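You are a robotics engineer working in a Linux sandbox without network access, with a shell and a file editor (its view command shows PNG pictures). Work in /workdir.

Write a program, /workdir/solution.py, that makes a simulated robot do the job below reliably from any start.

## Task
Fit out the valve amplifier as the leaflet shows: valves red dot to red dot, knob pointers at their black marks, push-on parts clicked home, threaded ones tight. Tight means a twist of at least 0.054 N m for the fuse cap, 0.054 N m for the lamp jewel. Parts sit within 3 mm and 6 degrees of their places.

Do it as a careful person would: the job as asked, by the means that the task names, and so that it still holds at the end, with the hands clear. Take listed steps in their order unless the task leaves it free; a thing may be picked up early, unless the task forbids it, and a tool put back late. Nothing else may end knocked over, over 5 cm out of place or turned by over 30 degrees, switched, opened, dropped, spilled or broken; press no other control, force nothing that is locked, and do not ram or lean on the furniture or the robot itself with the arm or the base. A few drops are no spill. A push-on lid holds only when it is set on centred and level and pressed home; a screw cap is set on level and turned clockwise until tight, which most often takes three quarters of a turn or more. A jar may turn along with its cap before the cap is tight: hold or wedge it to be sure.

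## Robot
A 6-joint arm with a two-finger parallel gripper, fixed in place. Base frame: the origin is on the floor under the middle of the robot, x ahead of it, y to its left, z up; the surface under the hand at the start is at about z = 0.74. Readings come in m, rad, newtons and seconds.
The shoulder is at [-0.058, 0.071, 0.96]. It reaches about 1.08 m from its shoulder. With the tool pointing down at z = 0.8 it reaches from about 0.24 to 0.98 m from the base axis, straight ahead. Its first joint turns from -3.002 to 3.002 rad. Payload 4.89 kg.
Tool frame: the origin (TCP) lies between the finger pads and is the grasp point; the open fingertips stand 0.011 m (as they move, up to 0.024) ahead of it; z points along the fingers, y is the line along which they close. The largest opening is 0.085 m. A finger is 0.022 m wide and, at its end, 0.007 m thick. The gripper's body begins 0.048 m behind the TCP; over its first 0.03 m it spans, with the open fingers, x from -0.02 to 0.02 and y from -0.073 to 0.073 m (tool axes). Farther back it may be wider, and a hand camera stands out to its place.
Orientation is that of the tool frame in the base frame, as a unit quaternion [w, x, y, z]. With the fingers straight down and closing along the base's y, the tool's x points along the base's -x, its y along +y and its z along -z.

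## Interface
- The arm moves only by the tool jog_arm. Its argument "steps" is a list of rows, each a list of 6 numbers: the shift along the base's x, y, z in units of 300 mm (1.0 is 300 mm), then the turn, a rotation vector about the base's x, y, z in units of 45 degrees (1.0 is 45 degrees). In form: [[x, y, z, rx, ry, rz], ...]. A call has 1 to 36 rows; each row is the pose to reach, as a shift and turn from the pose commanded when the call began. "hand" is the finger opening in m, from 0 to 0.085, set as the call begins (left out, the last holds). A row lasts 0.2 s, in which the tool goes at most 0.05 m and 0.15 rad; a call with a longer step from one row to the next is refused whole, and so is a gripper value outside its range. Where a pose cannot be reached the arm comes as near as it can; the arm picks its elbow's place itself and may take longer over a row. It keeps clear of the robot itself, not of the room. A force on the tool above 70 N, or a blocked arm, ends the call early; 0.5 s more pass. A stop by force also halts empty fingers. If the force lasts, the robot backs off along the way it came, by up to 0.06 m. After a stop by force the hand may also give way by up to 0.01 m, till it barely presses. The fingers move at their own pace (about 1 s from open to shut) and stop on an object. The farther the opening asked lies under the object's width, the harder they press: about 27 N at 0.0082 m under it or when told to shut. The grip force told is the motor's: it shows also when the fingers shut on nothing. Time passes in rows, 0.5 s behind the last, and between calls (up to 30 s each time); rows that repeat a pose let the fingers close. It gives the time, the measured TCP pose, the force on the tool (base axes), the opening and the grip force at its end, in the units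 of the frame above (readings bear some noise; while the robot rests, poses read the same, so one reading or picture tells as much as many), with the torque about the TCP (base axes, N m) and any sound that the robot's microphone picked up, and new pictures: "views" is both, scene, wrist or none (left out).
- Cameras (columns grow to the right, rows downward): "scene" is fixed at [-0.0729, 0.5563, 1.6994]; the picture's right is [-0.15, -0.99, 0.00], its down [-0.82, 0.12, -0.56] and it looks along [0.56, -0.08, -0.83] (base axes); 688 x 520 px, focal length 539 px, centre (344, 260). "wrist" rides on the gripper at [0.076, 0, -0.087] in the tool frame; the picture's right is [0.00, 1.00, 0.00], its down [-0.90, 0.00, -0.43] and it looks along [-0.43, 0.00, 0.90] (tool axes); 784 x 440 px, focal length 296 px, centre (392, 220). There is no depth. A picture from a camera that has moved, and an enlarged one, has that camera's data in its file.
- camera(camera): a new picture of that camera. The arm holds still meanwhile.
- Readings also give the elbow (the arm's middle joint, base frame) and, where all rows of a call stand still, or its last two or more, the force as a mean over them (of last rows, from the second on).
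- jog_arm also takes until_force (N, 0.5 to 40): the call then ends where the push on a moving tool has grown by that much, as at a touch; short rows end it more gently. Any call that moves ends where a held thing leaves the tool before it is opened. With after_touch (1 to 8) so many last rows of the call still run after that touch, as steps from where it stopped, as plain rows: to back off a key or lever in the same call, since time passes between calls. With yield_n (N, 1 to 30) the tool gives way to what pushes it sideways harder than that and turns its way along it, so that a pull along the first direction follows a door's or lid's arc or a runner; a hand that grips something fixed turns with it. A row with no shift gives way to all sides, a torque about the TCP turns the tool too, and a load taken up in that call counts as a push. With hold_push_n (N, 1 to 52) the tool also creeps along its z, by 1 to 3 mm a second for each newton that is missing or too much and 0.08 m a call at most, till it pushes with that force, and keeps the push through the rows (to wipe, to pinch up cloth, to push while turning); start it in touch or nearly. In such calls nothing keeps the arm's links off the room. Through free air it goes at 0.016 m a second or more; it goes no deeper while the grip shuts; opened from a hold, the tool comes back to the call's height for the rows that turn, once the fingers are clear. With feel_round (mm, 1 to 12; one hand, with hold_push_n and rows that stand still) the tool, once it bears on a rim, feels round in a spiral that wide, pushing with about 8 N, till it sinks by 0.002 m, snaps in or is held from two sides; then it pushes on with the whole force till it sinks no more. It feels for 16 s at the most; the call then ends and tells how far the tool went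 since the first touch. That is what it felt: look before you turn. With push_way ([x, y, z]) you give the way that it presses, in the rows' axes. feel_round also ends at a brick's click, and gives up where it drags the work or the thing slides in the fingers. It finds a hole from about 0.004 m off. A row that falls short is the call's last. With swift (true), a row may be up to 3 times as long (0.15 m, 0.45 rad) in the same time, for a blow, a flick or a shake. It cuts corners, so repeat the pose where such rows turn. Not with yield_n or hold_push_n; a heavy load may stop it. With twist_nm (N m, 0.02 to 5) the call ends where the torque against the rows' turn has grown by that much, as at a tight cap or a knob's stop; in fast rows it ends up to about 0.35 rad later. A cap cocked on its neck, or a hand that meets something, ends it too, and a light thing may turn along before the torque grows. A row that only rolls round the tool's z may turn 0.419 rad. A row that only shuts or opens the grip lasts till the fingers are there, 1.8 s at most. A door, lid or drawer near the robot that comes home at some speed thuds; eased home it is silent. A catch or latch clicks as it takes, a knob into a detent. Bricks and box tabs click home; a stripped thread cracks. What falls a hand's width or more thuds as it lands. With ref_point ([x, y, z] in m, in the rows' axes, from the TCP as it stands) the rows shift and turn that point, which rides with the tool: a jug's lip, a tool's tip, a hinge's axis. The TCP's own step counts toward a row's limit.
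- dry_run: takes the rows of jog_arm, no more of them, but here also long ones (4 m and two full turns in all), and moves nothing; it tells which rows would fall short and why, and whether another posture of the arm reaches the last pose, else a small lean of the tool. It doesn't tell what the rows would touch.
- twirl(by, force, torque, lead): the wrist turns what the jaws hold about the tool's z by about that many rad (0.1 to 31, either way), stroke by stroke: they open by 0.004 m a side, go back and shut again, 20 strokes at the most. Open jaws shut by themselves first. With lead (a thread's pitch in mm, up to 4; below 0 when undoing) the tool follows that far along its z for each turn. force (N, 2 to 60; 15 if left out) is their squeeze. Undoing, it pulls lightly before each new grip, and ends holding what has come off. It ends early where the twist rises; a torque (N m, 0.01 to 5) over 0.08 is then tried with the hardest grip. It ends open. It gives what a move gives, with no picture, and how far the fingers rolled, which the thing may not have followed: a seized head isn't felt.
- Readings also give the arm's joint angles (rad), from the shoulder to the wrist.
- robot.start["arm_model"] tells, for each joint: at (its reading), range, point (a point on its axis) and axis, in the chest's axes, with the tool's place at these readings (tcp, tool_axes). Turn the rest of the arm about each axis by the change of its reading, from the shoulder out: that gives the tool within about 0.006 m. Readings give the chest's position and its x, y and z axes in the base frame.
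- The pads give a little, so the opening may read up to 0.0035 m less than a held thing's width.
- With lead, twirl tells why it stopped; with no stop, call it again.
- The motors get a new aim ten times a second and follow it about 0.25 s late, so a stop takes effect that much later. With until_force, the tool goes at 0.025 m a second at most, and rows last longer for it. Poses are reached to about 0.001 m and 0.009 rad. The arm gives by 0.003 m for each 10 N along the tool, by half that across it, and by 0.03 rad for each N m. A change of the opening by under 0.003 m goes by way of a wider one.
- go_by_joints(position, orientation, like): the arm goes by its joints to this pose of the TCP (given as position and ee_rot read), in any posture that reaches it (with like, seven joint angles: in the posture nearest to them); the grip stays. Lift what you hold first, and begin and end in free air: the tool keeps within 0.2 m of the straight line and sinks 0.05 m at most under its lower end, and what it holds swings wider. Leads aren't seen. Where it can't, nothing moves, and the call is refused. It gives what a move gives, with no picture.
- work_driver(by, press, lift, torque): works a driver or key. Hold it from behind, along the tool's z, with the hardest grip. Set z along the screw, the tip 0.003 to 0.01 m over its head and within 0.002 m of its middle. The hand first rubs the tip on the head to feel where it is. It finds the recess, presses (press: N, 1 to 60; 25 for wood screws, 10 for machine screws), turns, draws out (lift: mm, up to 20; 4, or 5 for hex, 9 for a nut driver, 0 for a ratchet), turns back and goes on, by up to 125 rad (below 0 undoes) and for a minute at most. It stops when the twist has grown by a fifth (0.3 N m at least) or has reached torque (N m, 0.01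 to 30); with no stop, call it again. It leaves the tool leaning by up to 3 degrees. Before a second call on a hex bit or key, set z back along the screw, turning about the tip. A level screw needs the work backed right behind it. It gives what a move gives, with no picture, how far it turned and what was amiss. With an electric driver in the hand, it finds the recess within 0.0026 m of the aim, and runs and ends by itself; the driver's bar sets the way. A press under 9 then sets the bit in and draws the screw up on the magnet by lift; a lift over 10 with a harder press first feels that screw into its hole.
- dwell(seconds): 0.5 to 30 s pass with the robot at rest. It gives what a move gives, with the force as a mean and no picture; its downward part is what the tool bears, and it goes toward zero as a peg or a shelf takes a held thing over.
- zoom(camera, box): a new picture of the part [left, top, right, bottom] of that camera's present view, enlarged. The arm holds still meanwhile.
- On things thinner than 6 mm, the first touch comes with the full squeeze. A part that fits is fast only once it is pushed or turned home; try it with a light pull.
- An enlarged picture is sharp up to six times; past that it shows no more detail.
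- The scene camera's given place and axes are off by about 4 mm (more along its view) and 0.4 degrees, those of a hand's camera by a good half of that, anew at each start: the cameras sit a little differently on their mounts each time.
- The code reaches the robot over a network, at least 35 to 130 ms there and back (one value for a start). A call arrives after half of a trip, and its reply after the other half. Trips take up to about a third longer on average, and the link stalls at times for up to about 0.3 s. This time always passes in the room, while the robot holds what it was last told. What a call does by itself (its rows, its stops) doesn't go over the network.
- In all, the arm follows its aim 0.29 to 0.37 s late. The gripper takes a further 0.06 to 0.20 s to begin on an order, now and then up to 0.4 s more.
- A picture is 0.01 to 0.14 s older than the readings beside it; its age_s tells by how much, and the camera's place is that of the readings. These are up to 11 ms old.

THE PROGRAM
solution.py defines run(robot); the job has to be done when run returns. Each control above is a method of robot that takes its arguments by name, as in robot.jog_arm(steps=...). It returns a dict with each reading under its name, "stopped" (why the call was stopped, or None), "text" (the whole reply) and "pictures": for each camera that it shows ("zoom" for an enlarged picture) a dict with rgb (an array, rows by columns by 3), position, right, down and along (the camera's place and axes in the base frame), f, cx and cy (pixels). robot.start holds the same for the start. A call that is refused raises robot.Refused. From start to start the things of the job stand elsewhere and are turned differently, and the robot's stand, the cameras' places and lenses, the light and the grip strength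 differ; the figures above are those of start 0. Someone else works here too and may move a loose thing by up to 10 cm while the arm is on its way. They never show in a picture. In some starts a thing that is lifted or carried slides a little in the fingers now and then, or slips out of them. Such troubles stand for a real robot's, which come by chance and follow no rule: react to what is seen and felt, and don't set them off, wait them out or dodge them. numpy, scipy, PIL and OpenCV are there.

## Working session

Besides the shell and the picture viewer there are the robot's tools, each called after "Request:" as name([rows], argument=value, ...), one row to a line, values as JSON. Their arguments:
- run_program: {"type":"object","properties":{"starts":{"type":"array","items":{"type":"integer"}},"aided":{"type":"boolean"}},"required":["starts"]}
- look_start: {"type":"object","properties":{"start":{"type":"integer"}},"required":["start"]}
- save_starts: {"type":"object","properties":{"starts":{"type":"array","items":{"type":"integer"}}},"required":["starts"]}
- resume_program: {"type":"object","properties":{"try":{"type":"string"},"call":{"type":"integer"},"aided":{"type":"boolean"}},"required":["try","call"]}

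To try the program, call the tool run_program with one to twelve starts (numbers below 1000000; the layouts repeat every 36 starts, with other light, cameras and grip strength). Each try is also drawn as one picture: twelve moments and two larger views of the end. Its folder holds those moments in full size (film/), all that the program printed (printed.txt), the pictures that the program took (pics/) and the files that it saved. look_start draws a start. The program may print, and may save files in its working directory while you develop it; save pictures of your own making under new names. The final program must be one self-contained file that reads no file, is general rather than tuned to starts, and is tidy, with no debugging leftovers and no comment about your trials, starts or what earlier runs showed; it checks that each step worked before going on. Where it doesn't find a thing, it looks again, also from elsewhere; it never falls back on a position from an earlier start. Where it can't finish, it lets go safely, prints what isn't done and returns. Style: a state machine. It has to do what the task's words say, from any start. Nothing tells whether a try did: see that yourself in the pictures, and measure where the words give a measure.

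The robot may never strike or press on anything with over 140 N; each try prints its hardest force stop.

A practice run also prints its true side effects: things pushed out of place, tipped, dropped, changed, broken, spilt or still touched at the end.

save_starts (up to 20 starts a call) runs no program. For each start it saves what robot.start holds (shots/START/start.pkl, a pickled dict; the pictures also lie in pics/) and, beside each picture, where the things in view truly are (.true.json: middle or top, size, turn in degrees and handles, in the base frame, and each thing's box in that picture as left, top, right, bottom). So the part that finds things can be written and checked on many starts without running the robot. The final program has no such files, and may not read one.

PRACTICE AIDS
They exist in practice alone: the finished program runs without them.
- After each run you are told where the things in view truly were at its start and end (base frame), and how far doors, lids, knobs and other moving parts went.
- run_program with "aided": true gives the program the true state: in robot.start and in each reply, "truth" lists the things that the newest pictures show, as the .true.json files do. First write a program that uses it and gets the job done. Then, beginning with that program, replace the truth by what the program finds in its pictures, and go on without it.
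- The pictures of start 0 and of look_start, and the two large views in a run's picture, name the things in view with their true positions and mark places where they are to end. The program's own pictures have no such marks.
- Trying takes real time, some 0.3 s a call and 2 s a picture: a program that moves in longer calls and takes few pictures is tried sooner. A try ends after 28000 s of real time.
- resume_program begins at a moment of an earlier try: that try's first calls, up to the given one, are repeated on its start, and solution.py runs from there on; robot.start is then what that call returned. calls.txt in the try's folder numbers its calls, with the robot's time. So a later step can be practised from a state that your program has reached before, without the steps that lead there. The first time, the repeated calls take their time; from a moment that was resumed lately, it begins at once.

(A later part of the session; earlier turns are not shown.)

```bash
cd /workdir && cat dev/src/80_job.py dev/rec.py dev/expB.py dev/load.py dev/build.sh dev/sub.py
```

```text
# ---------------------------------------------------------------------------------------------------------------------
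# The job.

class Job:
    """A state machine: each state is a method that does one step, checks it and returns the next state."""

    def __init__(self, robot, eyes=Eyes):
        self.world = World(Kinematics(robot.start))
        self.planner = Planner(self.world)
        self.arm = Arm(robot, self.world.kinematics)
        self.eyes = eyes(robot, self.arm, self.planner)
        self.todo, self.undone = list(STEPS), []
        self.troubles = self.stagings = 0
        self.part = self.grip = self.held = None

    def run(self):
        state = self.find_bench
        while state:
            try:
                L('STATE', state.__name__, self.part and self.part.kind.name, 't', self.arm.robot.t, 'call', self.arm.robot.n)
                self.arm.robot.tag = state.__name__
                state = state()
            except Trouble as trouble:
                L('TROUBLE', trouble)
                self.troubles += 1
                state = self.recover
        for kind, _ in self.undone + self.todo:
            print(f"Not done: {kind.name}")

    def find_bench(self):
        self.arm.robot.tag = 'overview'; self.eyes.overview(self.troubles); self.arm.robot.tag = 'calib'
        self.eyes.calibrate()
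        return self.survey

    def survey(self):
        self.eyes.survey()
        return self.choose

    def choose(self):
        if not self.todo:
            return self.finish
        kind, _ = self.todo[0]
        loose = [part for part in self.world.parts if part.kind is kind and not part.fitted]
        if not loose:
            raise Trouble(f"no {kind.name} was found")
        self.part = min(loose, key=lambda part: (not part.upright, np.linalg.norm(part.foot - self.seat())))
        return self.check_chassis

    def seat(self):
        kind, place = self.todo[0]
        return self.world.chassis.world(place, DECK_Z + kind.seat)

    def under(self):
        """The fitted parts that the present one goes over."""
        return [part for part in self.world.parts
                if part.fitted and np.linalg.norm((part.foot - self.seat())[:2]) < 10 * MM]

    def check_chassis(self):
        return self.measure

    def measure(self):
        self.eyes.measure(self.part)
        return self.plan

    def plan(self):
        part = self.part
        direct = part.upright and self.planner.direct(part, self.seat(), self.world.chassis.yaw, self.under())
        if direct:
            self.grip, self.goal_yaw = direct
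            self.pick_pose, self.goal, self.arrive = self.grip.pose(part.foot, part.yaw), self.seat(), self.enter
        else:
            self.stagings += 1
            if self.stagings > 3:
                raise Trouble('too many')
            staging = next(self.planner.staging(part), None)
            if not staging:
                raise Trouble(f"there is no room to grip the {part.kind.name}")
            self.grip, self.pick_pose, self.goal, self.goal_yaw = staging
            self.arrive = self.set_down
        L('plan', self.arrive.__name__, 'tilt', np.degrees(self.grip.tilt), 'width', self.grip.width, self.pick_pose, self.goal)
        return self.pick

    def pick(self):
        arm, part, grip = self.arm, self.part, self.grip
        rise = self.planner.pick_rise(part) if part.upright else 50 * MM
        self.eyes.go(raised(self.pick_pose, rise), grip.width + SLACK)
        self.eyes.snap(part, 'before')
        if not arm.line(raised(self.pick_pose, 3 * MM), step=5 * MM, until_force=6):
            raise Trouble("the fingers met something on the way down")
        arm.line(shifted(arm.aim, self.pick_pose[:3] - arm.position), step=1 * MM)
        error = self.pick_pose[:3] - arm.position
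        if np.linalg.norm(error) > 0.9 * MM:
            arm.line(shifted(arm.aim, 0.8 * error), step=1 * MM)
        arm.set_hand(0)
        L('gripped', (arm.position - self.pick_pose[:3]) * 1000, arm.width, arm.force)
        if abs(arm.width - grip.width) > 2.5 * MM:
            raise Trouble(f"the {part.kind.name} is not between the fingers")
        nominal = tool_axes(self.pick_pose).T @ (part.foot - self.pick_pose[:3])
        self.held = arm.axes.T @ (part.foot - arm.position)
        self.held[1] = nominal[1]
        self.eyes.snap(part, 'gripped', self.held)
        if not arm.line(raised(arm.aim, rise), step=8 * MM):
            raise Trouble(f"the {part.kind.name} did not come up")
        return self.carry

    def foot(self):
        """Where the held part's foot is."""
        return self.arm.position + self.arm.axes @ self.held

    def load(self):
        kind, axis = self.part.kind, tool_axes(self.grip.pose(np.zeros(3), 0.0))[2]
        ends = min(kind.radius, kind.height / 2)
        return np.array([np.r_[self.held + h * axis, kind.radius] for h in np.linspace(ends, kind.height - ends, 4)])

    def carry(self):
        arm, part = self.arm, self.part
        rise = self.planner.place_rise(part.kind) if self.arrive == self.enter else 30 * MM
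        goal = raised(self.grip.pose(self.goal, self.goal_yaw), rise)
        route = self.planner.route(arm.aim, goal, self.grip.width, (part,), self.load())
        if not route or not arm.follow(route):
            raise Trouble(f"the {part.kind.name} could not be carried")
        self.eyes.snap(part, 'carried', self.held)
        return self.arrive

    def steer(self, target, tolerance):
        """Brings the held part's foot to target in free air."""
        arm = self.arm
        for attempt in range(3):
            error = target - self.foot()
            L('  steer', error * 1000)
            if np.hypot(*error[:2]) < tolerance * (1 + 0.3 * attempt) and abs(error[2]) < 1 * MM:
                return
            step = np.clip(np.linalg.norm(error) / 5, 0.3 * MM, 4 * MM)
            if not arm.line(shifted(arm.aim, error * (1 if attempt < 2 else 0.7)), step=step, hold=2):
                raise Trouble(f"the {self.part.kind.name} met something")

    def set_down(self):
        arm = self.arm
        self.steer(self.goal + 5 * MM * UP, 1.5 * MM)
        arm.line(raised(arm.aim, -12 * MM), step=0.6 * MM, until_force=1.5)
        L('set down', (self.foot() - self.goal) * 1000, arm.force)
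        self.part.foot, self.part.axis, self.part.yaw = self.goal, UP, self.goal_yaw
        self.let_go(self.planner.pick_rise(self.part))
        return self.measure

    def let_go(self, rise):
        self.arm.set_hand(self.grip.width + SLACK)
        self.held = None
        self.arm.line(raised(self.arm.aim, rise), step=10 * MM)

    def enter(self):
        arm, kind = self.arm, self.part.kind
        rim = self.goal + (kind.rim - kind.seat) * UP
        for attempt in range(4):
            self.steer(rim + 2.5 * MM * UP, (0.35 if kind is KNOB else 0.6) * MM)
            arm.line(raised(arm.aim, rim[2] - 1.5 * MM - self.foot()[2]), step=0.6 * MM, hold=3)
            L('  probe', (self.foot() - rim) * 1000, arm.force)
            if arm.force[2] < 2:
                return self.press
            arm.jog(arm.aim[None], hold=2, hold_push_n=5, feel_round=3, push_way=[0, 0, -1])
            arm.aim, arm.aim_axes = arm.pose, arm.axes
            L('  felt', (self.foot() - rim) * 1000, arm.force)
            if self.foot()[2] < rim[2] - 2 * MM:
                return self.press
            arm.line(raised(arm.aim, 4 * MM), step=1 * MM, hold=2)
            self.eyes.snap(self.part, 'blocked', self.held)
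        raise Trouble(f"the {kind.name} does not go into its place")

    def press(self):
        arm, kind = self.arm, self.part.kind
        for attempt in range(6):
            depth = self.foot()[2] - self.goal[2]
            push = kind.push * (1 + 0.1 * attempt)
            if depth > 16 * MM and attempt == 0:
                arm.line(raised(arm.aim, 12 * MM - depth), step=2.5 * MM, until_force=6, hold=2)
            else:
                arm.line(raised(arm.aim, -depth - 0.4 * MM * push), step=0.8 * MM, until_force=push)
            click = arm.heard("snap")
            force = arm.feel()
            L('  press', (self.foot() - self.goal) * 1000, force, click)
            if np.linalg.norm(force) > 2:
                arm.line(shifted(arm.aim, force * Arm.GIVE))
            if self.foot()[2] - self.goal[2] < 1 * MM:
                break
        return self.tighten if kind.threaded else self.release

    def tighten(self):
        arm, width = self.arm, self.grip.width
        centre = self.goal + arm.aim[:3] - arm.position
        arm.line(raised(arm.aim, -0.8 * MM))
        room, back = self.planner.turning_window(arm.aim, centre, width + STROKE_SLACK, (self.part, *self.under()))
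        L('window', room, back)
        stroke, total = min(room + back, 2.8), 0

        def turn(angle, rate=0.14, **options):
            return arm.jog(turned(arm.aim, centre, np.linspace(0, angle, int(abs(angle) / rate) + 2)[1:]), **options)

        while total < 10 * np.pi:
            yaw = arm.aim[3]
            done = room > 0.1 and not turn(-room, twist_nm=0.08)
            total, room = total + wrap(yaw - arm.aim[3]), room - wrap(yaw - arm.aim[3])
            L('  stroke', total, (arm.position - self.goal) * 1000, arm.force, arm.torque, done)
            arm.set_hand(width + STROKE_SLACK)
            turn(stroke - room)
            room = stroke
            arm.set_hand(0)
            if done:
                for k in range(5):
                    turn(-0.09, 0.05, hold=2)
                    L('  torque', arm.torque[2] - np.cross(self.goal - arm.position, arm.force)[2], arm.force)
                self.eyes.snap(self.part, 'tight', self.held)
                arm.set_hand(width + STROKE_SLACK)
                arm.set_hand(0)
                self.eyes.snap(self.part, 'tight', self.held)
                for k in range(6):
                    turn(0.03, 0.05, hold=2)
                    L('  undo', arm.torque[2] - np.cross(self.goal - arm.position, arm.force)[2], arm.force)
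                self.eyes.snap(self.part, 'tight', self.held)
                turn(-0.27)
                break
        return self.release

    def release(self):
        part = self.part
        part.foot, part.axis, part.yaw, part.fitted = self.goal, UP, self.goal_yaw, True
        self.let_go(self.planner.place_rise(part.kind))
        return self.verify

    def verify(self):
        self.eyes.verify(self.part)
        self.todo.pop(0)
        self.troubles = self.stagings = 0
        return self.choose

    def recover(self):
        self.eyes.snap(self.part, 'trouble', self.held)
        if self.held is not None and self.arm.width > self.grip.width - 3 * MM:
            return None
        self.held = None
        self.arm.line(raised(self.arm.aim, 0.04), hand=max(0.03, self.arm.width + SLACK))
        if self.troubles > 2:
            self.undone.append(self.todo.pop(0))
            self.troubles = self.stagings = 0
        return self.survey

    def finish(self):
        self.eyes.aim_at(self.world.chassis.origin, 0.35)
        self.eyes.zoom(self.world.chassis.origin, 0.2)
        return None


# ================================================= DEV ONLY =========================================================
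import pickle, time, traceback
LOG = open('log.txt', 'w')
def L(*a):
    print(*[np.round(x, 4).tolist() if isinstance(x, (np.ndarray, np.floating, float)) else x for x in a], file=LOG, flush=True)
KINDS = {k.name: k for k in (SMALL, SHIELD, OUTPUT, RECTIFIER, FUSE, CAP, JEWEL, KNOB)}
def extra(r):
    skip = ('time', 'position', 'ee_rot', 'force', 'ft_torque', 'grip_width', 'gripper_force', 'joint angles', 'elbow', 'chest', 'joints allow', 'mean force', 'stops so far', 'truth')
    return ' | '.join(l.split('; the commanded pose now')[0] for l in r['text'].split('\n') if l and not l.startswith(skip))
BUDGET, T0 = 1700, time.time()
class OutOfTime(Exception): pass
class Rec:
    """Counts calls, keeps the truth and what each picture was for."""
    def __init__(s, robot):
        s.r, s.n, s.start, s.Refused = robot, 0, robot.start, robot.Refused
        s.pics, s.tag, s.truth, s.last, s.t = [], '', robot.start.get('truth', []), robot.start, 0
    def __getattr__(s, name):
        def call(**kw):
            if s.t > BUDGET or s.n > 1800 or time.time() - T0 > 1.1 * BUDGET + 300: raise OutOfTime()
            r = getattr(s.r, name)(**kw); s.n += 1
            if 'position' in r: s.last = r; s.t = r['time']
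            if r.get('pictures'):
                s.truth = r.get('truth', [])
                for k, p in r['pictures'].items():
                    s.pics.append(dict(n=s.n, cam=k, tag=s.tag, truth=s.truth, meta={a: b for a, b in p.items() if a != 'rgb'},
                                       tool={a: s.last[a] for a in ('position', 'ee_rot', 'grip_width')}))
            if name != 'dry_run' and not r.get('pictures') and (r.get('stopped') or extra(r)): L('   call', s.n, 't', s.t, s.tag, extra(r))
            return r
        return call
    def save(s, **more):
        pickle.dump(dict(pics=s.pics, **more), open('rec.pkl', 'wb'))
def part_of(t):
    k = KINDS[t['name']]; c = np.array(t['centre']); y = np.radians(t['yaw'])
    if t['tilt'] > 20: return Part(k, c - heading(y - np.pi / 2) * k.height / 2, heading(y - np.pi / 2))
    foot = np.r_[c[:2], t['foot_top_z'][0]]
    if k is KNOB: foot = foot - 0.0024 * heading(y + np.pi / 2)
    return Part(k, foot, yaw=y)
def seen_things(rec, first=0):
    th = {}
    for p in rec.pics[first:]:
        for t in p['truth']: th[(t['name'], tuple(t['centre']))] = t
    return list(th.values())
class TrueEyes(Eyes):
    def survey(s):
        rec, w = s.robot, s.world; first = len(rec.pics)
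        rec.tag = 'survey' if not w.parts else 'resurvey'
        s.survey_views()
        th = seen_things(rec, 0 if not w.parts else first); L('things', th)
        w.parts = [p for p in w.parts if p.fitted]
        w.holders = [Frame(np.array(t['centre']), np.radians(t['yaw'] + 90)) for t in th if t['name'] == 'valve holder']
        for t in th:
            if t['name'] in KINDS:
                p = part_of(t)
                if not any(q.kind is p.kind and np.linalg.norm((q.foot - p.foot)[:2]) < 0.01 for q in w.parts): w.parts.append(p)
        if not any(p.kind is FUSE for p in w.parts): L('no fuse')
    def true(s, part, at):
        c = [t for t in s.robot.truth if t['name'] == part.kind.name]
        return min(c, key=lambda t: np.linalg.norm(t['centre'] - at)) if c else None
    def measure(s, part):
        rec = s.robot
        for k in range(3):
            top = part.foot + part.axis * part.kind.height if part.upright else part.middle
            s.aim_at(top, 0.2)
            rec.tag = 'close'; s.zoom(top, 0.03 if part.upright else 0.07)
            t = s.true(part, part.middle)
            if t is None or np.linalg.norm(t['centre'] - part.middle) > 0.02: rec.tag = 'near'; s.zoom(top, 0.14)
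            t = s.true(part, part.middle); L('truth', t)
            if t is None: raise Trouble('lost')
            p = part_of(t); moved = np.linalg.norm(p.middle - part.middle)
            part.foot, part.axis, part.yaw = p.foot, p.axis, p.yaw
            if not part.upright:
                rec.tag = 'lying'; v = s.zoom(top, 0.07); ends = np.array([[part.middle + sg * part.axis * (part.kind.height / 2 - d) + side * np.cross(UP, part.axis) for d in np.linspace(0.012, 0.03, 9) for side in (-0.005, 0, 0.005)] for sg in (-1, 1)])
                c = v.sample(ends).mean(1); L('lying ends', c)
                if part.kind is RECTIFIER and c[1, 0] / c[1, 2] > c[0, 0] / c[0, 2]: part.foot, part.axis = part.foot + part.axis * part.kind.height, -part.axis
            if moved < 0.004: break
            L('MOVED', moved)
        if True:
            s.aim_at(top, 0.19, UP + 0.5 * heading(s.arm.aim[3] + np.pi)); rec.tag = 'oblique'; s.zoom(part.middle, 0.02 + part.kind.height / 4)
    def snap(s, part, tag, held=None):
        a = s.arm; s.robot.tag = tag
        if part is None: return
        if tag == 'trouble': s.picture(); L('after trouble', s.robot.truth)
        s.zoom(a.position + a.axes[:, 2] * (0.05 if tag == 'before' else 0.02), 0.04, rows=440)
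        t = s.true(part, a.position)
        if t:
            c = a.axes.T @ (np.array(t['centre']) - a.position)
            L('snap', tag, 'in tool', np.round(c * 1000, 1), 'relyaw', round(np.degrees(wrap(np.radians(t['yaw']) - a.pose[3]))), 'tilt', t['tilt'], t['foot_top_z'], 'w', a.width, t['centre'])
        else: L('snap', tag, 'not seen')
    def verify(s, part):
        top = part.foot + UP * part.kind.height; w = s.world
        s.aim_at(top, 0.2)
        s.robot.tag = 'fitted'; s.zoom(top, 0.03)
        t = s.true(part, part.middle)
        if t: L('FITTED', part.kind.name, np.round((part_of(t).foot - part.foot) * 1000, 1), round(np.degrees(wrap(np.radians(t['yaw']) - w.chassis.yaw))), t['tilt'])
        s.aim_at(top, 0.2, UP + 0.5 * heading(w.chassis.yaw - np.pi / 2)); s.robot.tag = 'fitted2'; s.zoom(part.middle, 0.05)
        L('chassis', [(t['centre'], t['yaw']) for t in s.robot.truth if 'chassis' in t['name']])
def run(robot):
    rec = Rec(robot); job = Job(rec, TrueEyes); world = job.world
    try: job.run()
    except Exception:
        L(traceback.format_exc()); print(traceback.format_exc()[-300:])
    rec.save(lens=job.eyes.lens, chassis=world.chassis and (world.chassis.origin, world.chassis.yaw), table=world.table and (world.table.origin, world.table.yaw, world.table_half), base=world.kinematics.shoulder)
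import glob,pickle,numpy as np,cv2,sys,os,types,json
src=''.join(open(f).read() for f in sorted(glob.glob('/workdir/dev/src/[0-8]*.py')))
open('/workdir/dev/lib.py','w').write(src) if not os.path.exists('/workdir/dev/lib.py') or open('/workdir/dev/lib.py').read()!=src else None
from lib import *
KINDS={k.name:k for k in (SMALL,SHIELD,OUTPUT,RECTIFIER,FUSE,CAP,JEWEL,KNOB)}
class Run:
        s.path=path; s.d=pickle.load(open(path+'/rec.pkl','rb')); s.lens=np.array(s.d['lens'])
        files=[f for f in sorted(glob.glob(path+'/pics/*.png'),key=lambda f:int(os.path.basename(f).split('_')[0])) if not os.path.basename(f).startswith('000_')]
        s.pics=s.d['pics']
        assert len(files)==len(s.pics),(path,len(files),len(s.pics))
        for p,f in zip(s.pics,files): p['file']=f
        if s.d.get('table'): s.table=Frame(*s.d['table'][:2]); s.half=s.d['table'][2]
        if s.d.get('chassis'): s.chassis=Frame(*s.d['chassis'])
        s.base=s.d['base']
        s.f0=[p['meta']['f'] for p in s.pics if p['cam']=='wrist'][0]
    def view(s,p,rows=View.FREE_ROWS):
        m=dict(p['meta'],rgb=cv2.imread(p['file'])[...,::-1])
        v=View(m,s.lens,int(m['cy']+(rows-220)*m['f']/s.f0)); v.rec=p
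        return v
    def views(s,tag,**k): return [s.view(p,**k) for p in s.pics if p['tag']==tag]
    def things(s,tags=('overview','calib','survey')):
        th={}
        for p in s.pics:
            if p['tag'] in tags:
                for t in p['truth']: th[(t['name'],tuple(t['centre']))]=t
        return list(th.values())
def runs(pat): return [Run(os.path.dirname(f)) for f in sorted(glob.glob(f'/workdir/runs/{pat}/rec.pkl'))]
def draw(v,im,pts,col=(0,255,0),closed=True):
    cv2.polylines(im,[np.int32(np.clip(v.pixels(pts)-0.5,-3000,3000)*16)],closed,col,1,cv2.LINE_AA,4)
def sheet(ims,cols,out='/workdir/view/a.png',scale=1):
    ims=[cv2.resize(np.uint8(np.clip(np.nan_to_num(i),0,255)),None,fx=scale,fy=scale,interpolation=cv2.INTER_AREA) for i in ims]
    ims=[np.dstack([i]*3) if i.ndim==2 else i for i in ims]
    H=max(i.shape[0] for i in ims);W=max(i.shape[1] for i in ims)
    M=np.zeros(((len(ims)+cols-1)//cols*H,cols*W,3),np.uint8)
    for k,i in enumerate(ims): M[k//cols*H:k//cols*H+i.shape[0],k%cols*W:k%cols*W+i.shape[1]]=i
    cv2.imwrite(out,M[...,::-1])
#!/bin/bash
# build.sh [extra files...] : concatenates dev/src/*.py (+ extras) into solution.py
cd /workdir; cat dev/src/[0-8]*.py "$@" > solution.py; python3 -m py_compile solution.py && wc -l solution.py
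def sub(f,*pairs):
    f='/workdir/dev/'+f; s=open(f).read()
    for a,b in zip(pairs[::2],pairs[1::2]):
        assert a in s,(f,a); s=s.replace(a,b)
    open(f,'w').write(s)
def cut(f,a,b,new):
    f='/workdir/dev/'+f; s=open(f).read(); i=s.index(a); j=s.index(b,i) if b else len(s)
    open(f,'w').write(s[:i]+new+s[j:])
```

```bash
cd /workdir && ls runs/ && for s in 115 116 142; do echo "=== $s"; grep -n -i -E "TROUBLE|MOVED" runs/014_start$s/log.txt | head -12; done; wc -l runs/014_start*/log.txt; nproc; free -g
```

```text
002_start1
005_start4
006_start10
007_start10
007_start12
007_start27
007_start28
008_start10
009_start10
009_start12
010_start12
011_start43
011_start69
012_start43
012_start49
012_start67
012_start69
013_start46
013_start48
013_start69
014_start109
014_start112
014_start115
014_start116
014_start117
014_start121
014_start123
014_start125
014_start130
014_start138
014_start140
014_start142
=== 115
157:TROUBLE the hand could not get to its place
159:after trouble [{'name': 'amplifier chassis', 'centre': [0.844, -0.048, 0.805], 'size': [0.4, 0.19, 0.13], 'yaw': 169.0, 'tilt': 0, 'foot_top_z': [0.74, 0.87]}, {'name': 'small valve', 'centre': [1.003, -0.07, 0.826], 'size': [0.021, 0.021, 0.052], 'yaw': 169.0, 'tilt': 0, 'foot_top_z': [0.8, 0.852]}, {'name': 'valve shield', 'centre': [0.653, 0.403, 0.769], 'size': [0.029, 0.029, 0.058], 'yaw': -13.0, 'tilt': 0, 'foot_top_z': [0.74, 0.798]}, {'name': 'small valve', 'centre': [0.949, -0.06, 0.826], 'size': [0.021, 0.021, 0.052], 'yaw': 176.0, 'tilt': 0, 'foot_top_z': [0.8, 0.852]}, {'name': 'valve shield', 'centre': [0.952, -0.06, 0.851], 'size': [0.029, 0.029, 0.058], 'yaw': -61.0, 'tilt': 1, 'foot_top_z': [0.821, 0.88]}, {'name': 'small valve', 'centre': [0.895, -0.049, 0.826], 'size': [0.021, 0.021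, 0.052], 'yaw': 168.0, 'tilt': 0, 'foot_top_z': [0.8, 0.852]}, {'name': 'valve shield', 'centre': [1.003, -0.07, 0.831], 'size': [0.029, 0.029, 0.058], 'yaw': 41.0, 'tilt': 0, 'foot_top_z': [0.802, 0.86]}, {'name': 'output valve', 'centre': [0.726, -0.25, 0.788], 'size': [0.032, 0.032, 0.084], 'yaw': -123.0, 'tilt': 0, 'foot_top_z': [0.746, 0.83]}, {'name': 'output valve', 'centre': [0.79, -0.302, 0.782], 'size': [0.032, 0.032, 0.084], 'yaw': -162.0, 'tilt': 0, 'foot_top_z': [0.74, 0.824]}, {'name': 'rectifier valve', 'centre': [0.557, -0.286, 0.756], 'size': [0.032, 0.032, 0.102], 'yaw': -100.0, 'tilt': 90, 'foot_top_z': [0.74, 0.772]}, {'name': 'pointer knob', 'centre': [0.685, -0.337, 0.748], 'size': [0.022, 0.03, 0.015], 'yaw': -99.0, 'tilt': 0, 'foot_top_z': [0.74, 0.755]}, {'name': 'pointer knob', 'centre': [0.769, -0.363, 0.748], 'size': [0.022, 0.03, 0.015], 'yaw': 178.0, 'tilt': 0, 'foot_top_z': [0.74, 0.755]}, {'name': 'pointer knob', 'centre': [0.689, -0.417, 0.748], 'size': [0.022, 0.03, 0.015], 'yaw': -132.0, 'tilt': 0, 'foot_top_z': [0.74, 0.755]}, {'name': 'fuse cap', 'centre': [0.542, -0.197, 0.751], 'size': [0.018, 0.018, 0.022], 'yaw': -179.0, 'tilt': 0, 'foot_top_z': [0.74, 0.762]}, {'name': 'lamp jewel', 'centre': [0.549, -0.38, 0.749], 'size': [0.02, 0.02, 0.017], 'yaw': -107.0, 'tilt': 0, 'foot_top_z': [0.74, 0.757]}, {'name': 'valve holder', 'centre': [0.726, -0.25, 0.753], 'size': [0.056, 0.19, 0.026], 'yaw': -93.0, 'tilt': 0, 'foot_top_z': [0.74, 0.766]}]
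160:snap trouble in tool [-4.8, 3.1, 125.9] relyaw 0 tilt 1 [0.821, 0.88] w 0.0397 [0.952, -0.06, 0.851]
161:   call 224 t 442.4 trouble out of reach, approached as far as the arm can: row 1 (row 1: joint 3 at its end (1 is at the shoulder); short by 0.011 m and 0.017 rad)
166:TROUBLE the hand could not get to its place
168:after trouble [{'name': 'amplifier chassis', 'centre': [0.844, -0.048, 0.805], 'size': [0.4, 0.19, 0.13], 'yaw': 169.0, 'tilt': 0, 'foot_top_z': [0.74, 0.87]}, {'name': 'small valve', 'centre': [1.003, -0.07, 0.826], 'size': [0.021, 0.021, 0.052], 'yaw': 169.0, 'tilt': 0, 'foot_top_z': [0.8, 0.852]}, {'name': 'valve shield', 'centre': [0.653, 0.403, 0.769], 'size': [0.029, 0.029, 0.058], 'yaw': -13.0, 'tilt': 0, 'foot_top_z': [0.74, 0.798]}, {'name': 'small valve', 'centre': [0.949, -0.06, 0.826], 'size': [0.021, 0.021, 0.052], 'yaw': 176.0, 'tilt': 0, 'foot_top_z': [0.8, 0.852]}, {'name': 'valve shield', 'centre': [0.952, -0.06, 0.851], 'size': [0.029, 0.029, 0.058], 'yaw': -61.0, 'tilt': 1, 'foot_top_z': [0.821, 0.88]}, {'name': 'small valve', 'centre': [0.895, -0.049, 0.826], 'size': [0.021, 0.021, 0.052], 'yaw': 168.0, 'tilt': 0, 'foot_top_z': [0.8, 0.852]}, {'name': 'valve shield', 'centre': [1.003, -0.07, 0.831], 'size': [0.029, 0.029, 0.058], 'yaw': 41.0, 'tilt': 0, 'foot_top_z': [0.802, 0.86]}, {'name': 'output valve', 'centre': [0.726, -0.25, 0.788], 'size': [0.032, 0.032, 0.084], 'yaw': -123.0, 'tilt': 0, 'foot_top_z': [0.746, 0.83]}, {'name': 'output valve', 'centre': [0.79, -0.302, 0.782], 'size': [0.032, 0.032, 0.084], 'yaw': -162.0, 'tilt': 0, 'foot_top_z': [0.74, 0.824]}, {'name': 'rectifier valve', 'centre': [0.557, -0.286, 0.756], 'size': [0.032, 0.032, 0.102], 'yaw': -100.0, 'tilt': 90, 'foot_top_z': [0.74, 0.772]}, {'name': 'pointer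 knob', 'centre': [0.685, -0.337, 0.748], 'size': [0.022, 0.03, 0.015], 'yaw': -99.0, 'tilt': 0, 'foot_top_z': [0.74, 0.755]}, {'name': 'pointer knob', 'centre': [0.769, -0.363, 0.748], 'size': [0.022, 0.03, 0.015], 'yaw': 178.0, 'tilt': 0, 'foot_top_z': [0.74, 0.755]}, {'name': 'pointer knob', 'centre': [0.689, -0.417, 0.748], 'size': [0.022, 0.03, 0.015], 'yaw': -132.0, 'tilt': 0, 'foot_top_z': [0.74, 0.755]}, {'name': 'fuse cap', 'centre': [0.542, -0.197, 0.751], 'size': [0.018, 0.018, 0.022], 'yaw': -179.0, 'tilt': 0, 'foot_top_z': [0.74, 0.762]}, {'name': 'lamp jewel', 'centre': [0.549, -0.38, 0.749], 'size': [0.02, 0.02, 0.017], 'yaw': -107.0, 'tilt': 0, 'foot_top_z': [0.74, 0.757]}, {'name': 'valve holder', 'centre': [0.726, -0.25, 0.753], 'size': [0.056, 0.19, 0.026], 'yaw': -93.0, 'tilt': 0, 'foot_top_z': [0.74, 0.766]}]
169:snap trouble in tool [-5.9, 7.3, 148.3] relyaw 0 tilt 1 [0.821, 0.88] w 0.0496 [0.952, -0.06, 0.851]
170:   call 230 t 447.9 trouble out of reach, approached as far as the arm can: row 1 (row 1: joint 3 at its end (1 is at the shoulder); short by 0.015 m and 0.017 rad)
187:TROUBLE the valve shield met something
189:after trouble [{'name': 'amplifier chassis', 'centre': [0.844, -0.048, 0.805], 'size': [0.4, 0.19, 0.13], 'yaw': 169.0, 'tilt': 0, 'foot_top_z': [0.74, 0.87]}, {'name': 'small valve', 'centre': [1.003, -0.07, 0.826], 'size': [0.021, 0.021, 0.052], 'yaw': 169.0, 'tilt': 0, 'foot_top_z': [0.8, 0.852]}, {'name': 'valve shield', 'centre': [0.948, -0.055, 0.893], 'size': [0.029, 0.029, 0.058], 'yaw': -149.0, 'tilt': 43, 'foot_top_z': [0.861, 0.925]}, {'name': 'small valve', 'centre': [0.95, -0.061, 0.827], 'size': [0.021, 0.021, 0.052], 'yaw': 177.0, 'tilt': 4, 'foot_top_z': [0.799, 0.854]}, {'name': 'valve shield', 'centre': [0.952, -0.064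, 0.844], 'size': [0.029, 0.029, 0.058], 'yaw': -60.0, 'tilt': 12, 'foot_top_z': [0.812, 0.875]}, {'name': 'small valve', 'centre': [0.895, -0.049, 0.826], 'size': [0.021, 0.021, 0.052], 'yaw': 168.0, 'tilt': 0, 'foot_top_z': [0.8, 0.852]}, {'name': 'valve shield', 'centre': [1.003, -0.07, 0.831], 'size': [0.029, 0.029, 0.058], 'yaw': 41.0, 'tilt': 0, 'foot_top_z': [0.802, 0.86]}, {'name': 'output valve', 'centre': [0.726, -0.25, 0.788], 'size': [0.032, 0.032, 0.084], 'yaw': -123.0, 'tilt': 0, 'foot_top_z': [0.746, 0.83]}, {'name': 'output valve', 'centre': [0.79, -0.302, 0.782], 'size': [0.032, 0.032, 0.084], 'yaw': -162.0, 'tilt': 0, 'foot_top_z': [0.74, 0.824]}, {'name': 'rectifier valve', 'centre': [0.557, -0.286, 0.756], 'size': [0.032, 0.032, 0.102], 'yaw': -100.0, 'tilt': 90, 'foot_top_z': [0.74, 0.772]}, {'name': 'pointer knob', 'centre': [0.685, -0.337, 0.748], 'size': [0.022, 0.03, 0.015], 'yaw': -99.0, 'tilt': 0, 'foot_top_z': [0.74, 0.755]}, {'name': 'pointer knob', 'centre': [0.769, -0.363, 0.748], 'size': [0.022, 0.03, 0.015], 'yaw': 178.0, 'tilt': 0, 'foot_top_z': [0.74, 0.755]}, {'name': 'pointer knob', 'centre': [0.689, -0.417, 0.748], 'size': [0.022, 0.03, 0.015], 'yaw': -132.0, 'tilt': 0, 'foot_top_z': [0.74, 0.755]}, {'name': 'fuse cap', 'centre': [0.542, -0.197, 0.751], 'size': [0.018, 0.018, 0.022], 'yaw': -179.0, 'tilt': 0, 'foot_top_z': [0.74, 0.762]}, {'name': 'lamp jewel', 'centre': [0.549, -0.38, 0.749], 'size': [0.02, 0.02, 0.017], 'yaw': -107.0, 'tilt': 0, 'foot_top_z': [0.74, 0.757]}, {'name': 'valve holder', 'centre': [0.726, -0.25, 0.753], 'size': [0.056, 0.19, 0.026], 'yaw': -93.0, 'tilt': 0, 'foot_top_z': [0.74, 0.766]}]
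190:snap trouble in tool [4.8, -0.1, 19.2] relyaw -88 tilt 43 [0.861, 0.925] w 0.0287 [0.948, -0.055, 0.893]
=== 116
30:TROUBLE the hand could not get to its place
32:after trouble [{'name': 'amplifier chassis', 'centre': [0.853, -0.196, 0.805], 'size': [0.4, 0.19, 0.13], 'yaw': -95.0, 'tilt': 0, 'foot_top_z': [0.74, 0.87]}, {'name': 'glass fuse', 'centre': [0.914, 0.1, 0.76], 'size': [0.006, 0.006, 0.032], 'yaw': -91.0, 'tilt': 0, 'foot_top_z': [0.744, 0.776]}, {'name': 'small valve', 'centre': [0.708, -0.024, 0.766], 'size': [0.021, 0.021, 0.052], 'yaw': -101.0, 'tilt': 0, 'foot_top_z': [0.74, 0.792]}, {'name': 'valve shield', 'centre': [0.651, 0.163, 0.769], 'size': [0.029, 0.029, 0.058], 'yaw': 15.0, 'tilt': 0, 'foot_top_z': [0.74, 0.798]}, {'name': 'small valve', 'centre': [0.819, 0.101, 0.779], 'size': [0.021, 0.021, 0.052], 'yaw': -131.0, 'tilt': 0, 'foot_top_z': [0.753, 0.805]}, {'name': 'valve shield', 'centre': [0.668, 0.097, 0.769], 'size': [0.029, 0.029, 0.058], 'yaw': 93.0, 'tilt': 0, 'foot_top_z': [0.74, 0.798]}, {'name': 'small valve', 'centre': [0.86, -0.036, 0.826], 'size': [0.021, 0.021, 0.052], 'yaw': -95.0, 'tilt': 0, 'foot_top_z': [0.8, 0.852]}, {'name': 'valve shield', 'centre': [0.704, 0.177, 0.769], 'size': [0.029, 0.029, 0.058], 'yaw': 56.0, 'tilt': 0, 'foot_top_z': [0.74, 0.798]}, {'name': 'output valve', 'centre': [0.766, -0.548, 0.782], 'size': [0.032, 0.032, 0.084], 'yaw': 64.0, 'tilt': 0, 'foot_top_z': [0.74, 0.824]}, {'name': 'output valve', 'centre': [0.958, -0.519, 0.782], 'size': [0.032, 0.032, 0.084], 'yaw': 123.0, 'tilt': 0, 'foot_top_z': [0.74, 0.824]}, {'name': 'rectifier valve', 'centre': [0.763, -0.456, 0.797], 'size': [0.032, 0.032, 0.102], 'yaw': -73.0, 'tilt': 0, 'foot_top_z': [0.746, 0.848]}, {'name': 'pointer knob', 'centre':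 [0.639, -0.496, 0.748], 'size': [0.022, 0.03, 0.015], 'yaw': 105.0, 'tilt': 0, 'foot_top_z': [0.74, 0.755]}, {'name': 'pointer knob', 'centre': [0.708, -0.621, 0.748], 'size': [0.022, 0.03, 0.015], 'yaw': 46.0, 'tilt': 0, 'foot_top_z': [0.74, 0.755]}, {'name': 'pointer knob', 'centre': [0.864, -0.568, 0.748], 'size': [0.022, 0.03, 0.015], 'yaw': -52.0, 'tilt': 0, 'foot_top_z': [0.74, 0.755]}, {'name': 'fuse cap', 'centre': [0.63, -0.299, 0.751], 'size': [0.018, 0.018, 0.022], 'yaw': -88.0, 'tilt': 0, 'foot_top_z': [0.74, 0.762]}, {'name': 'lamp jewel', 'centre': [0.636, -0.584, 0.749], 'size': [0.02, 0.02, 0.017], 'yaw': -28.0, 'tilt': 0, 'foot_top_z': [0.74, 0.757]}]
33:snap trouble in tool [15.9, -1.4, 177.2] relyaw -135 tilt 0 [0.8, 0.852] w 0.0312 [0.86, -0.036, 0.826]
34:   call 84 t 160.9 trouble out of reach, approached as far as the arm can: row 1 (row 1: joint 3 at its end (1 is at the shoulder); short by 0.016 m and 0.0 rad)
39:TROUBLE the hand could not get to its place
41:after trouble [{'name': 'amplifier chassis', 'centre': [0.853, -0.196, 0.805], 'size': [0.4, 0.19, 0.13], 'yaw': -95.0, 'tilt': 0, 'foot_top_z': [0.74, 0.87]}, {'name': 'small valve', 'centre': [0.708, -0.024, 0.766], 'size': [0.021, 0.021, 0.052], 'yaw': -101.0, 'tilt': 0, 'foot_top_z': [0.74, 0.792]}, {'name': 'valve shield', 'centre': [0.651, 0.163, 0.769], 'size': [0.029, 0.029, 0.058], 'yaw': 15.0, 'tilt': 0, 'foot_top_z': [0.74, 0.798]}, {'name': 'small valve', 'centre': [0.819, 0.101, 0.779], 'size': [0.021, 0.021, 0.052], 'yaw': -131.0, 'tilt': 0, 'foot_top_z': [0.753, 0.805]}, {'name': 'valve shield', 'centre': [0.668, 0.097, 0.769], 'size': [0.029, 0.029, 0.058], 'yaw': 93.0, 'tilt': 0, 'foot_top_z': [0.74, 0.798]}, {'name': 'small valve', 'centre': [0.86, -0.036, 0.826], 'size':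 [0.021, 0.021, 0.052], 'yaw': -95.0, 'tilt': 0, 'foot_top_z': [0.8, 0.852]}, {'name': 'valve shield', 'centre': [0.704, 0.177, 0.769], 'size': [0.029, 0.029, 0.058], 'yaw': 56.0, 'tilt': 0, 'foot_top_z': [0.74, 0.798]}, {'name': 'output valve', 'centre': [0.766, -0.548, 0.782], 'size': [0.032, 0.032, 0.084], 'yaw': 64.0, 'tilt': 0, 'foot_top_z': [0.74, 0.824]}, {'name': 'output valve', 'centre': [0.958, -0.519, 0.782], 'size': [0.032, 0.032, 0.084], 'yaw': 123.0, 'tilt': 0, 'foot_top_z': [0.74, 0.824]}, {'name': 'rectifier valve', 'centre': [0.763, -0.456, 0.797], 'size': [0.032, 0.032, 0.102], 'yaw': -73.0, 'tilt': 0, 'foot_top_z': [0.746, 0.848]}, {'name': 'pointer knob', 'centre': [0.639, -0.496, 0.748], 'size': [0.022, 0.03, 0.015], 'yaw': 105.0, 'tilt': 0, 'foot_top_z': [0.74, 0.755]}, {'name': 'pointer knob', 'centre': [0.708, -0.621, 0.748], 'size': [0.022, 0.03, 0.015], 'yaw': 46.0, 'tilt': 0, 'foot_top_z': [0.74, 0.755]}, {'name': 'pointer knob', 'centre': [0.864, -0.568, 0.748], 'size': [0.022, 0.03, 0.015], 'yaw': -52.0, 'tilt': 0, 'foot_top_z': [0.74, 0.755]}, {'name': 'fuse cap', 'centre': [0.63, -0.299, 0.751], 'size': [0.018, 0.018, 0.022], 'yaw': -88.0, 'tilt': 0, 'foot_top_z': [0.74, 0.762]}, {'name': 'lamp jewel', 'centre': [0.636, -0.584, 0.749], 'size': [0.02, 0.02, 0.017], 'yaw': -28.0, 'tilt': 0, 'foot_top_z': [0.74, 0.757]}, {'name': 'valve holder', 'centre': [0.839, 0.101, 0.753], 'size': [0.056, 0.19, 0.026], 'yaw': -91.0, 'tilt': 0, 'foot_top_z': [0.74, 0.766]}]
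42:snap trouble in tool [7.7, -4.6, 202.8] relyaw -135 tilt 0 [0.8, 0.852] w 0.0409 [0.86, -0.036, 0.826]
43:   call 90 t 166.0 trouble out of reach, approached as far as the arm can: row 1 (row 1: joint 3 at its end (1 is at the shoulder); short by 0.015 m and 0.017 rad)
48:TROUBLE the hand could not get to its place
50:after trouble [{'name': 'amplifier chassis', 'centre': [0.853, -0.196, 0.805], 'size': [0.4, 0.19, 0.13], 'yaw': -95.0, 'tilt': 0, 'foot_top_z': [0.74, 0.87]}, {'name': 'small valve', 'centre': [0.708, -0.024, 0.766], 'size': [0.021, 0.021, 0.052], 'yaw': -101.0, 'tilt': 0, 'foot_top_z': [0.74, 0.792]}, {'name': 'valve shield', 'centre': [0.651, 0.163, 0.769], 'size': [0.029, 0.029, 0.058], 'yaw': 15.0, 'tilt': 0, 'foot_top_z': [0.74, 0.798]}, {'name': 'small valve', 'centre': [0.819, 0.101, 0.779], 'size': [0.021, 0.021, 0.052], 'yaw': -131.0, 'tilt': 0, 'foot_top_z': [0.753, 0.805]}, {'name': 'valve shield', 'centre': [0.668, 0.097, 0.769], 'size': [0.029, 0.029, 0.058], 'yaw': 93.0, 'tilt': 0, 'foot_top_z': [0.74, 0.798]}, {'name': 'small valve', 'centre': [0.86, -0.036, 0.826], 'size': [0.021, 0.021, 0.052], 'yaw': -95.0, 'tilt': 0, 'foot_top_z': [0.8, 0.852]}, {'name': 'valve shield', 'centre': [0.704, 0.177, 0.769], 'size': [0.029, 0.029, 0.058], 'yaw': 56.0, 'tilt': 0, 'foot_top_z': [0.74, 0.798]}, {'name': 'output valve', 'centre': [0.766, -0.548, 0.782], 'size': [0.032, 0.032, 0.084], 'yaw': 64.0, 'tilt': 0, 'foot_top_z': [0.74, 0.824]}, {'name': 'output valve', 'centre': [0.958, -0.519, 0.782], 'size': [0.032, 0.032, 0.084], 'yaw': 123.0, 'tilt': 0, 'foot_top_z': [0.74, 0.824]}, {'name': 'rectifier valve', 'centre': [0.763, -0.456, 0.797], 'size': [0.032, 0.032, 0.102], 'yaw': -73.0, 'tilt': 0, 'foot_top_z': [0.746, 0.848]}, {'name': 'pointer knob',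 'centre': [0.639, -0.496, 0.748], 'size': [0.022, 0.03, 0.015], 'yaw': 105.0, 'tilt': 0, 'foot_top_z': [0.74, 0.755]}, {'name': 'pointer knob', 'centre': [0.708, -0.621, 0.748], 'size': [0.022, 0.03, 0.015], 'yaw': 46.0, 'tilt': 0, 'foot_top_z': [0.74, 0.755]}, {'name': 'pointer knob', 'centre': [0.864, -0.568, 0.748], 'size': [0.022, 0.03, 0.015], 'yaw': -52.0, 'tilt': 0, 'foot_top_z': [0.74, 0.755]}, {'name': 'fuse cap', 'centre': [0.63, -0.299, 0.751], 'size': [0.018, 0.018, 0.022], 'yaw': -88.0, 'tilt': 0, 'foot_top_z': [0.74, 0.762]}, {'name': 'lamp jewel', 'centre': [0.636, -0.584, 0.749], 'size': [0.02, 0.02, 0.017], 'yaw': -28.0, 'tilt': 0, 'foot_top_z': [0.74, 0.757]}, {'name': 'valve holder', 'centre': [0.839, 0.101, 0.753], 'size': [0.056, 0.19, 0.026], 'yaw': -91.0, 'tilt': 0, 'foot_top_z': [0.74, 0.766]}]
51:snap trouble in tool [3.0, -7.9, 219.5] relyaw -135 tilt 0 [0.8, 0.852] w 0.0511 [0.86, -0.036, 0.826]
52:   call 96 t 170.7 trouble out of reach, approached as far as the arm can: row 1 (row 1: joint 3 at its end (1 is at the shoulder); short by 0.016 m and 0.017 rad)
=== 142
284:TROUBLE the hand could not get to its place
286:after trouble [{'name': 'amplifier chassis', 'centre': [0.875, -0.142, 0.805], 'size': [0.4, 0.19, 0.13], 'yaw': -11.0, 'tilt': 0, 'foot_top_z': [0.74, 0.87]}, {'name': 'glass fuse', 'centre': [0.935, -0.223, 0.814], 'size': [0.006, 0.006, 0.032], 'yaw': 18.0, 'tilt': 0, 'foot_top_z': [0.798, 0.83]}, {'name': 'small valve', 'centre': [0.717, -0.119, 0.826], 'size': [0.021, 0.021, 0.052], 'yaw': -12.0, 'tilt': 0, 'foot_top_z': [0.8, 0.852]}, {'name': 'valve shield', 'centre': [0.824, -0.14, 0.831], 'size': [0.029, 0.029, 0.058], 'yaw': 109.0, 'tilt': 0, 'foot_top_z': [0.802, 0.86]}, {'name': 'small valve', 'centre': [0.77, -0.129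, 0.826], 'size': [0.021, 0.021, 0.052], 'yaw': -12.0, 'tilt': 0, 'foot_top_z': [0.8, 0.852]}, {'name': 'valve shield', 'centre': [0.717, -0.119, 0.831], 'size': [0.029, 0.029, 0.058], 'yaw': 38.0, 'tilt': 0, 'foot_top_z': [0.802, 0.86]}, {'name': 'small valve', 'centre': [0.824, -0.14, 0.826], 'size': [0.021, 0.021, 0.052], 'yaw': -12.0, 'tilt': 0, 'foot_top_z': [0.8, 0.852]}, {'name': 'valve shield', 'centre': [0.77, -0.129, 0.831], 'size': [0.029, 0.029, 0.058], 'yaw': -11.0, 'tilt': 0, 'foot_top_z': [0.802, 0.86]}, {'name': 'output valve', 'centre': [0.957, -0.167, 0.841], 'size': [0.032, 0.032, 0.084], 'yaw': -15.0, 'tilt': 0, 'foot_top_z': [0.799, 0.883]}, {'name': 'output valve', 'centre': [0.893, -0.154, 0.841], 'size': [0.032, 0.032, 0.084], 'yaw': -12.0, 'tilt': 0, 'foot_top_z': [0.799, 0.883]}, {'name': 'rectifier valve', 'centre': [1.02, -0.179, 0.85], 'size': [0.032, 0.032, 0.102], 'yaw': -11.0, 'tilt': 0, 'foot_top_z': [0.799, 0.901]}, {'name': 'pointer knob', 'centre': [0.692, -0.434, 0.748], 'size': [0.022, 0.03, 0.015], 'yaw': -140.0, 'tilt': 0, 'foot_top_z': [0.74, 0.755]}, {'name': 'pointer knob', 'centre': [0.568, -0.407, 0.748], 'size': [0.022, 0.03, 0.015], 'yaw': 94.0, 'tilt': 0, 'foot_top_z': [0.74, 0.755]}, {'name': 'pointer knob', 'centre': [0.817, -0.418, 0.748], 'size': [0.022, 0.03, 0.015], 'yaw': -1.0, 'tilt': 0, 'foot_top_z': [0.74, 0.755]}, {'name': 'fuse cap', 'centre': [0.526, -0.285, 0.751], 'size': [0.018, 0.018, 0.022], 'yaw': 116.0, 'tilt': 0, 'foot_top_z': [0.74, 0.762]}, {'name': 'lamp jewel', 'centre': [0.614, -0.06, 0.749], 'size': [0.02, 0.02, 0.017], 'yaw': 82.0, 'tilt': 0, 'foot_top_z': [0.74, 0.757]}]
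287:snap trouble in tool [-5.6, -1.9, 114.7] relyaw -1 tilt 0 [0.798, 0.83] w 0.0159 [0.935, -0.223, 0.814]
288:   call 369 t 665.4 trouble out of reach, approached as far as the arm can: row 1 (row 1: joint 3 at its end (1 is at the shoulder); short by 0.011 m and 0.0 rad)
293:TROUBLE the hand could not get to its place
295:after trouble [{'name': 'amplifier chassis', 'centre': [0.875, -0.142, 0.805], 'size': [0.4, 0.19, 0.13], 'yaw': -11.0, 'tilt': 0, 'foot_top_z': [0.74, 0.87]}, {'name': 'glass fuse', 'centre': [0.935, -0.223, 0.814], 'size': [0.006, 0.006, 0.032], 'yaw': 18.0, 'tilt': 0, 'foot_top_z': [0.798, 0.83]}, {'name': 'small valve', 'centre': [0.717, -0.119, 0.826], 'size': [0.021, 0.021, 0.052], 'yaw': -12.0, 'tilt': 0, 'foot_top_z': [0.8, 0.852]}, {'name': 'valve shield', 'centre': [0.824, -0.14, 0.831], 'size': [0.029, 0.029, 0.058], 'yaw': 109.0, 'tilt': 0, 'foot_top_z': [0.802, 0.86]}, {'name': 'small valve', 'centre': [0.77, -0.129, 0.826], 'size': [0.021, 0.021, 0.052], 'yaw': -12.0, 'tilt': 0, 'foot_top_z': [0.8, 0.852]}, {'name': 'valve shield', 'centre': [0.717, -0.119, 0.831], 'size': [0.029, 0.029, 0.058], 'yaw': 38.0, 'tilt': 0, 'foot_top_z': [0.802, 0.86]}, {'name': 'small valve', 'centre': [0.824, -0.14, 0.826], 'size': [0.021, 0.021, 0.052], 'yaw': -12.0, 'tilt': 0, 'foot_top_z': [0.8, 0.852]}, {'name': 'valve shield', 'centre': [0.77, -0.129, 0.831], 'size': [0.029, 0.029, 0.058], 'yaw': -11.0, 'tilt': 0, 'foot_top_z': [0.802, 0.86]}, {'name': 'output valve', 'centre': [0.957, -0.167, 0.841], 'size': [0.032, 0.032, 0.084], 'yaw': -15.0, 'tilt': 0, 'foot_top_z': [0.799, 0.883]}, {'name': 'output valve', 'centre': [0.893, -0.154, 0.841], 'size': [0.032, 0.032, 0.084], 'yaw': -12.0, 'tilt': 0, 'foot_top_z': [0.799, 0.883]}, {'name': 'rectifier valve',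 'centre': [1.02, -0.179, 0.85], 'size': [0.032, 0.032, 0.102], 'yaw': -11.0, 'tilt': 0, 'foot_top_z': [0.799, 0.901]}, {'name': 'pointer knob', 'centre': [0.692, -0.434, 0.748], 'size': [0.022, 0.03, 0.015], 'yaw': -140.0, 'tilt': 0, 'foot_top_z': [0.74, 0.755]}, {'name': 'pointer knob', 'centre': [0.568, -0.407, 0.748], 'size': [0.022, 0.03, 0.015], 'yaw': 94.0, 'tilt': 0, 'foot_top_z': [0.74, 0.755]}, {'name': 'pointer knob', 'centre': [0.817, -0.418, 0.748], 'size': [0.022, 0.03, 0.015], 'yaw': -1.0, 'tilt': 0, 'foot_top_z': [0.74, 0.755]}, {'name': 'fuse cap', 'centre': [0.526, -0.285, 0.751], 'size': [0.018, 0.018, 0.022], 'yaw': 116.0, 'tilt': 0, 'foot_top_z': [0.74, 0.762]}, {'name': 'lamp jewel', 'centre': [0.614, -0.06, 0.749], 'size': [0.02, 0.02, 0.017], 'yaw': 82.0, 'tilt': 0, 'foot_top_z': [0.74, 0.757]}]
296:snap trouble in tool [-8.4, -6.0, 153.6] relyaw -1 tilt 0 [0.798, 0.83] w 0.0299 [0.935, -0.223, 0.814]
297:   call 375 t 670.4 trouble out of reach, approached as far as the arm can: row 1 (row 1: joint 3 at its end (1 is at the shoulder); short by 0.01 m and 0.0 rad)
302:TROUBLE the hand could not get to its place
304:after trouble [{'name': 'amplifier chassis', 'centre': [0.875, -0.142, 0.805], 'size': [0.4, 0.19, 0.13], 'yaw': -11.0, 'tilt': 0, 'foot_top_z': [0.74, 0.87]}, {'name': 'glass fuse', 'centre': [0.935, -0.223, 0.814], 'size': [0.006, 0.006, 0.032], 'yaw': 18.0, 'tilt': 0, 'foot_top_z': [0.798, 0.83]}, {'name': 'small valve', 'centre': [0.717, -0.119, 0.826], 'size': [0.021, 0.021, 0.052], 'yaw': -12.0, 'tilt': 0, 'foot_top_z': [0.8, 0.852]}, {'name': 'valve shield', 'centre': [0.824, -0.14, 0.831], 'size': [0.029, 0.029, 0.058], 'yaw': 109.0, 'tilt': 0, 'foot_top_z': [0.802, 0.86]}, {'name': 'small valve', 'centre': [0.77, -0.129, 0.826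], 'size': [0.021, 0.021, 0.052], 'yaw': -12.0, 'tilt': 0, 'foot_top_z': [0.8, 0.852]}, {'name': 'valve shield', 'centre': [0.717, -0.119, 0.831], 'size': [0.029, 0.029, 0.058], 'yaw': 38.0, 'tilt': 0, 'foot_top_z': [0.802, 0.86]}, {'name': 'small valve', 'centre': [0.824, -0.14, 0.826], 'size': [0.021, 0.021, 0.052], 'yaw': -12.0, 'tilt': 0, 'foot_top_z': [0.8, 0.852]}, {'name': 'valve shield', 'centre': [0.77, -0.129, 0.831], 'size': [0.029, 0.029, 0.058], 'yaw': -11.0, 'tilt': 0, 'foot_top_z': [0.802, 0.86]}, {'name': 'output valve', 'centre': [0.957, -0.167, 0.841], 'size': [0.032, 0.032, 0.084], 'yaw': -15.0, 'tilt': 0, 'foot_top_z': [0.799, 0.883]}, {'name': 'output valve', 'centre': [0.893, -0.154, 0.841], 'size': [0.032, 0.032, 0.084], 'yaw': -12.0, 'tilt': 0, 'foot_top_z': [0.799, 0.883]}, {'name': 'rectifier valve', 'centre': [1.02, -0.179, 0.85], 'size': [0.032, 0.032, 0.102], 'yaw': -11.0, 'tilt': 0, 'foot_top_z': [0.799, 0.901]}, {'name': 'pointer knob', 'centre': [0.692, -0.434, 0.748], 'size': [0.022, 0.03, 0.015], 'yaw': -140.0, 'tilt': 0, 'foot_top_z': [0.74, 0.755]}, {'name': 'pointer knob', 'centre': [0.568, -0.407, 0.748], 'size': [0.022, 0.03, 0.015], 'yaw': 94.0, 'tilt': 0, 'foot_top_z': [0.74, 0.755]}, {'name': 'pointer knob', 'centre': [0.817, -0.418, 0.748], 'size': [0.022, 0.03, 0.015], 'yaw': -1.0, 'tilt': 0, 'foot_top_z': [0.74, 0.755]}, {'name': 'fuse cap', 'centre': [0.526, -0.285, 0.751], 'size': [0.018, 0.018, 0.022], 'yaw': 116.0, 'tilt': 0, 'foot_top_z': [0.74, 0.762]}, {'name': 'lamp jewel', 'centre': [0.614, -0.06, 0.749], 'size': [0.02, 0.02, 0.017], 'yaw': 82.0, 'tilt': 0, 'foot_top_z': [0.74, 0.757]}]
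305:snap trouble in tool [-11.8, -11.0, 191.1] relyaw -1 tilt 0 [0.798, 0.83] w 0.0401 [0.935, -0.223, 0.814]
306:   call 381 t 675.4 trouble out of reach, approached as far as the arm can: row 1 (row 1: joint 3 at its end (1 is at the shoulder); short by 0.011 m and 0.0 rad)
   476 runs/014_start109/log.txt
   463 runs/014_start112/log.txt
   190 runs/014_start115/log.txt
   468 runs/014_start116/log.txt
   423 runs/014_start117/log.txt
   506 runs/014_start121/log.txt
   473 runs/014_start123/log.txt
   475 runs/014_start125/log.txt
   500 runs/014_start130/log.txt
   455 runs/014_start138/log.txt
   490 runs/014_start140/log.txt
   479 runs/014_start142/log.txt
  5398 total
2
               total        used        free      shared  buff/cache   available
Mem:               3           0           3           0           0           3
Swap:              0           0           0
```

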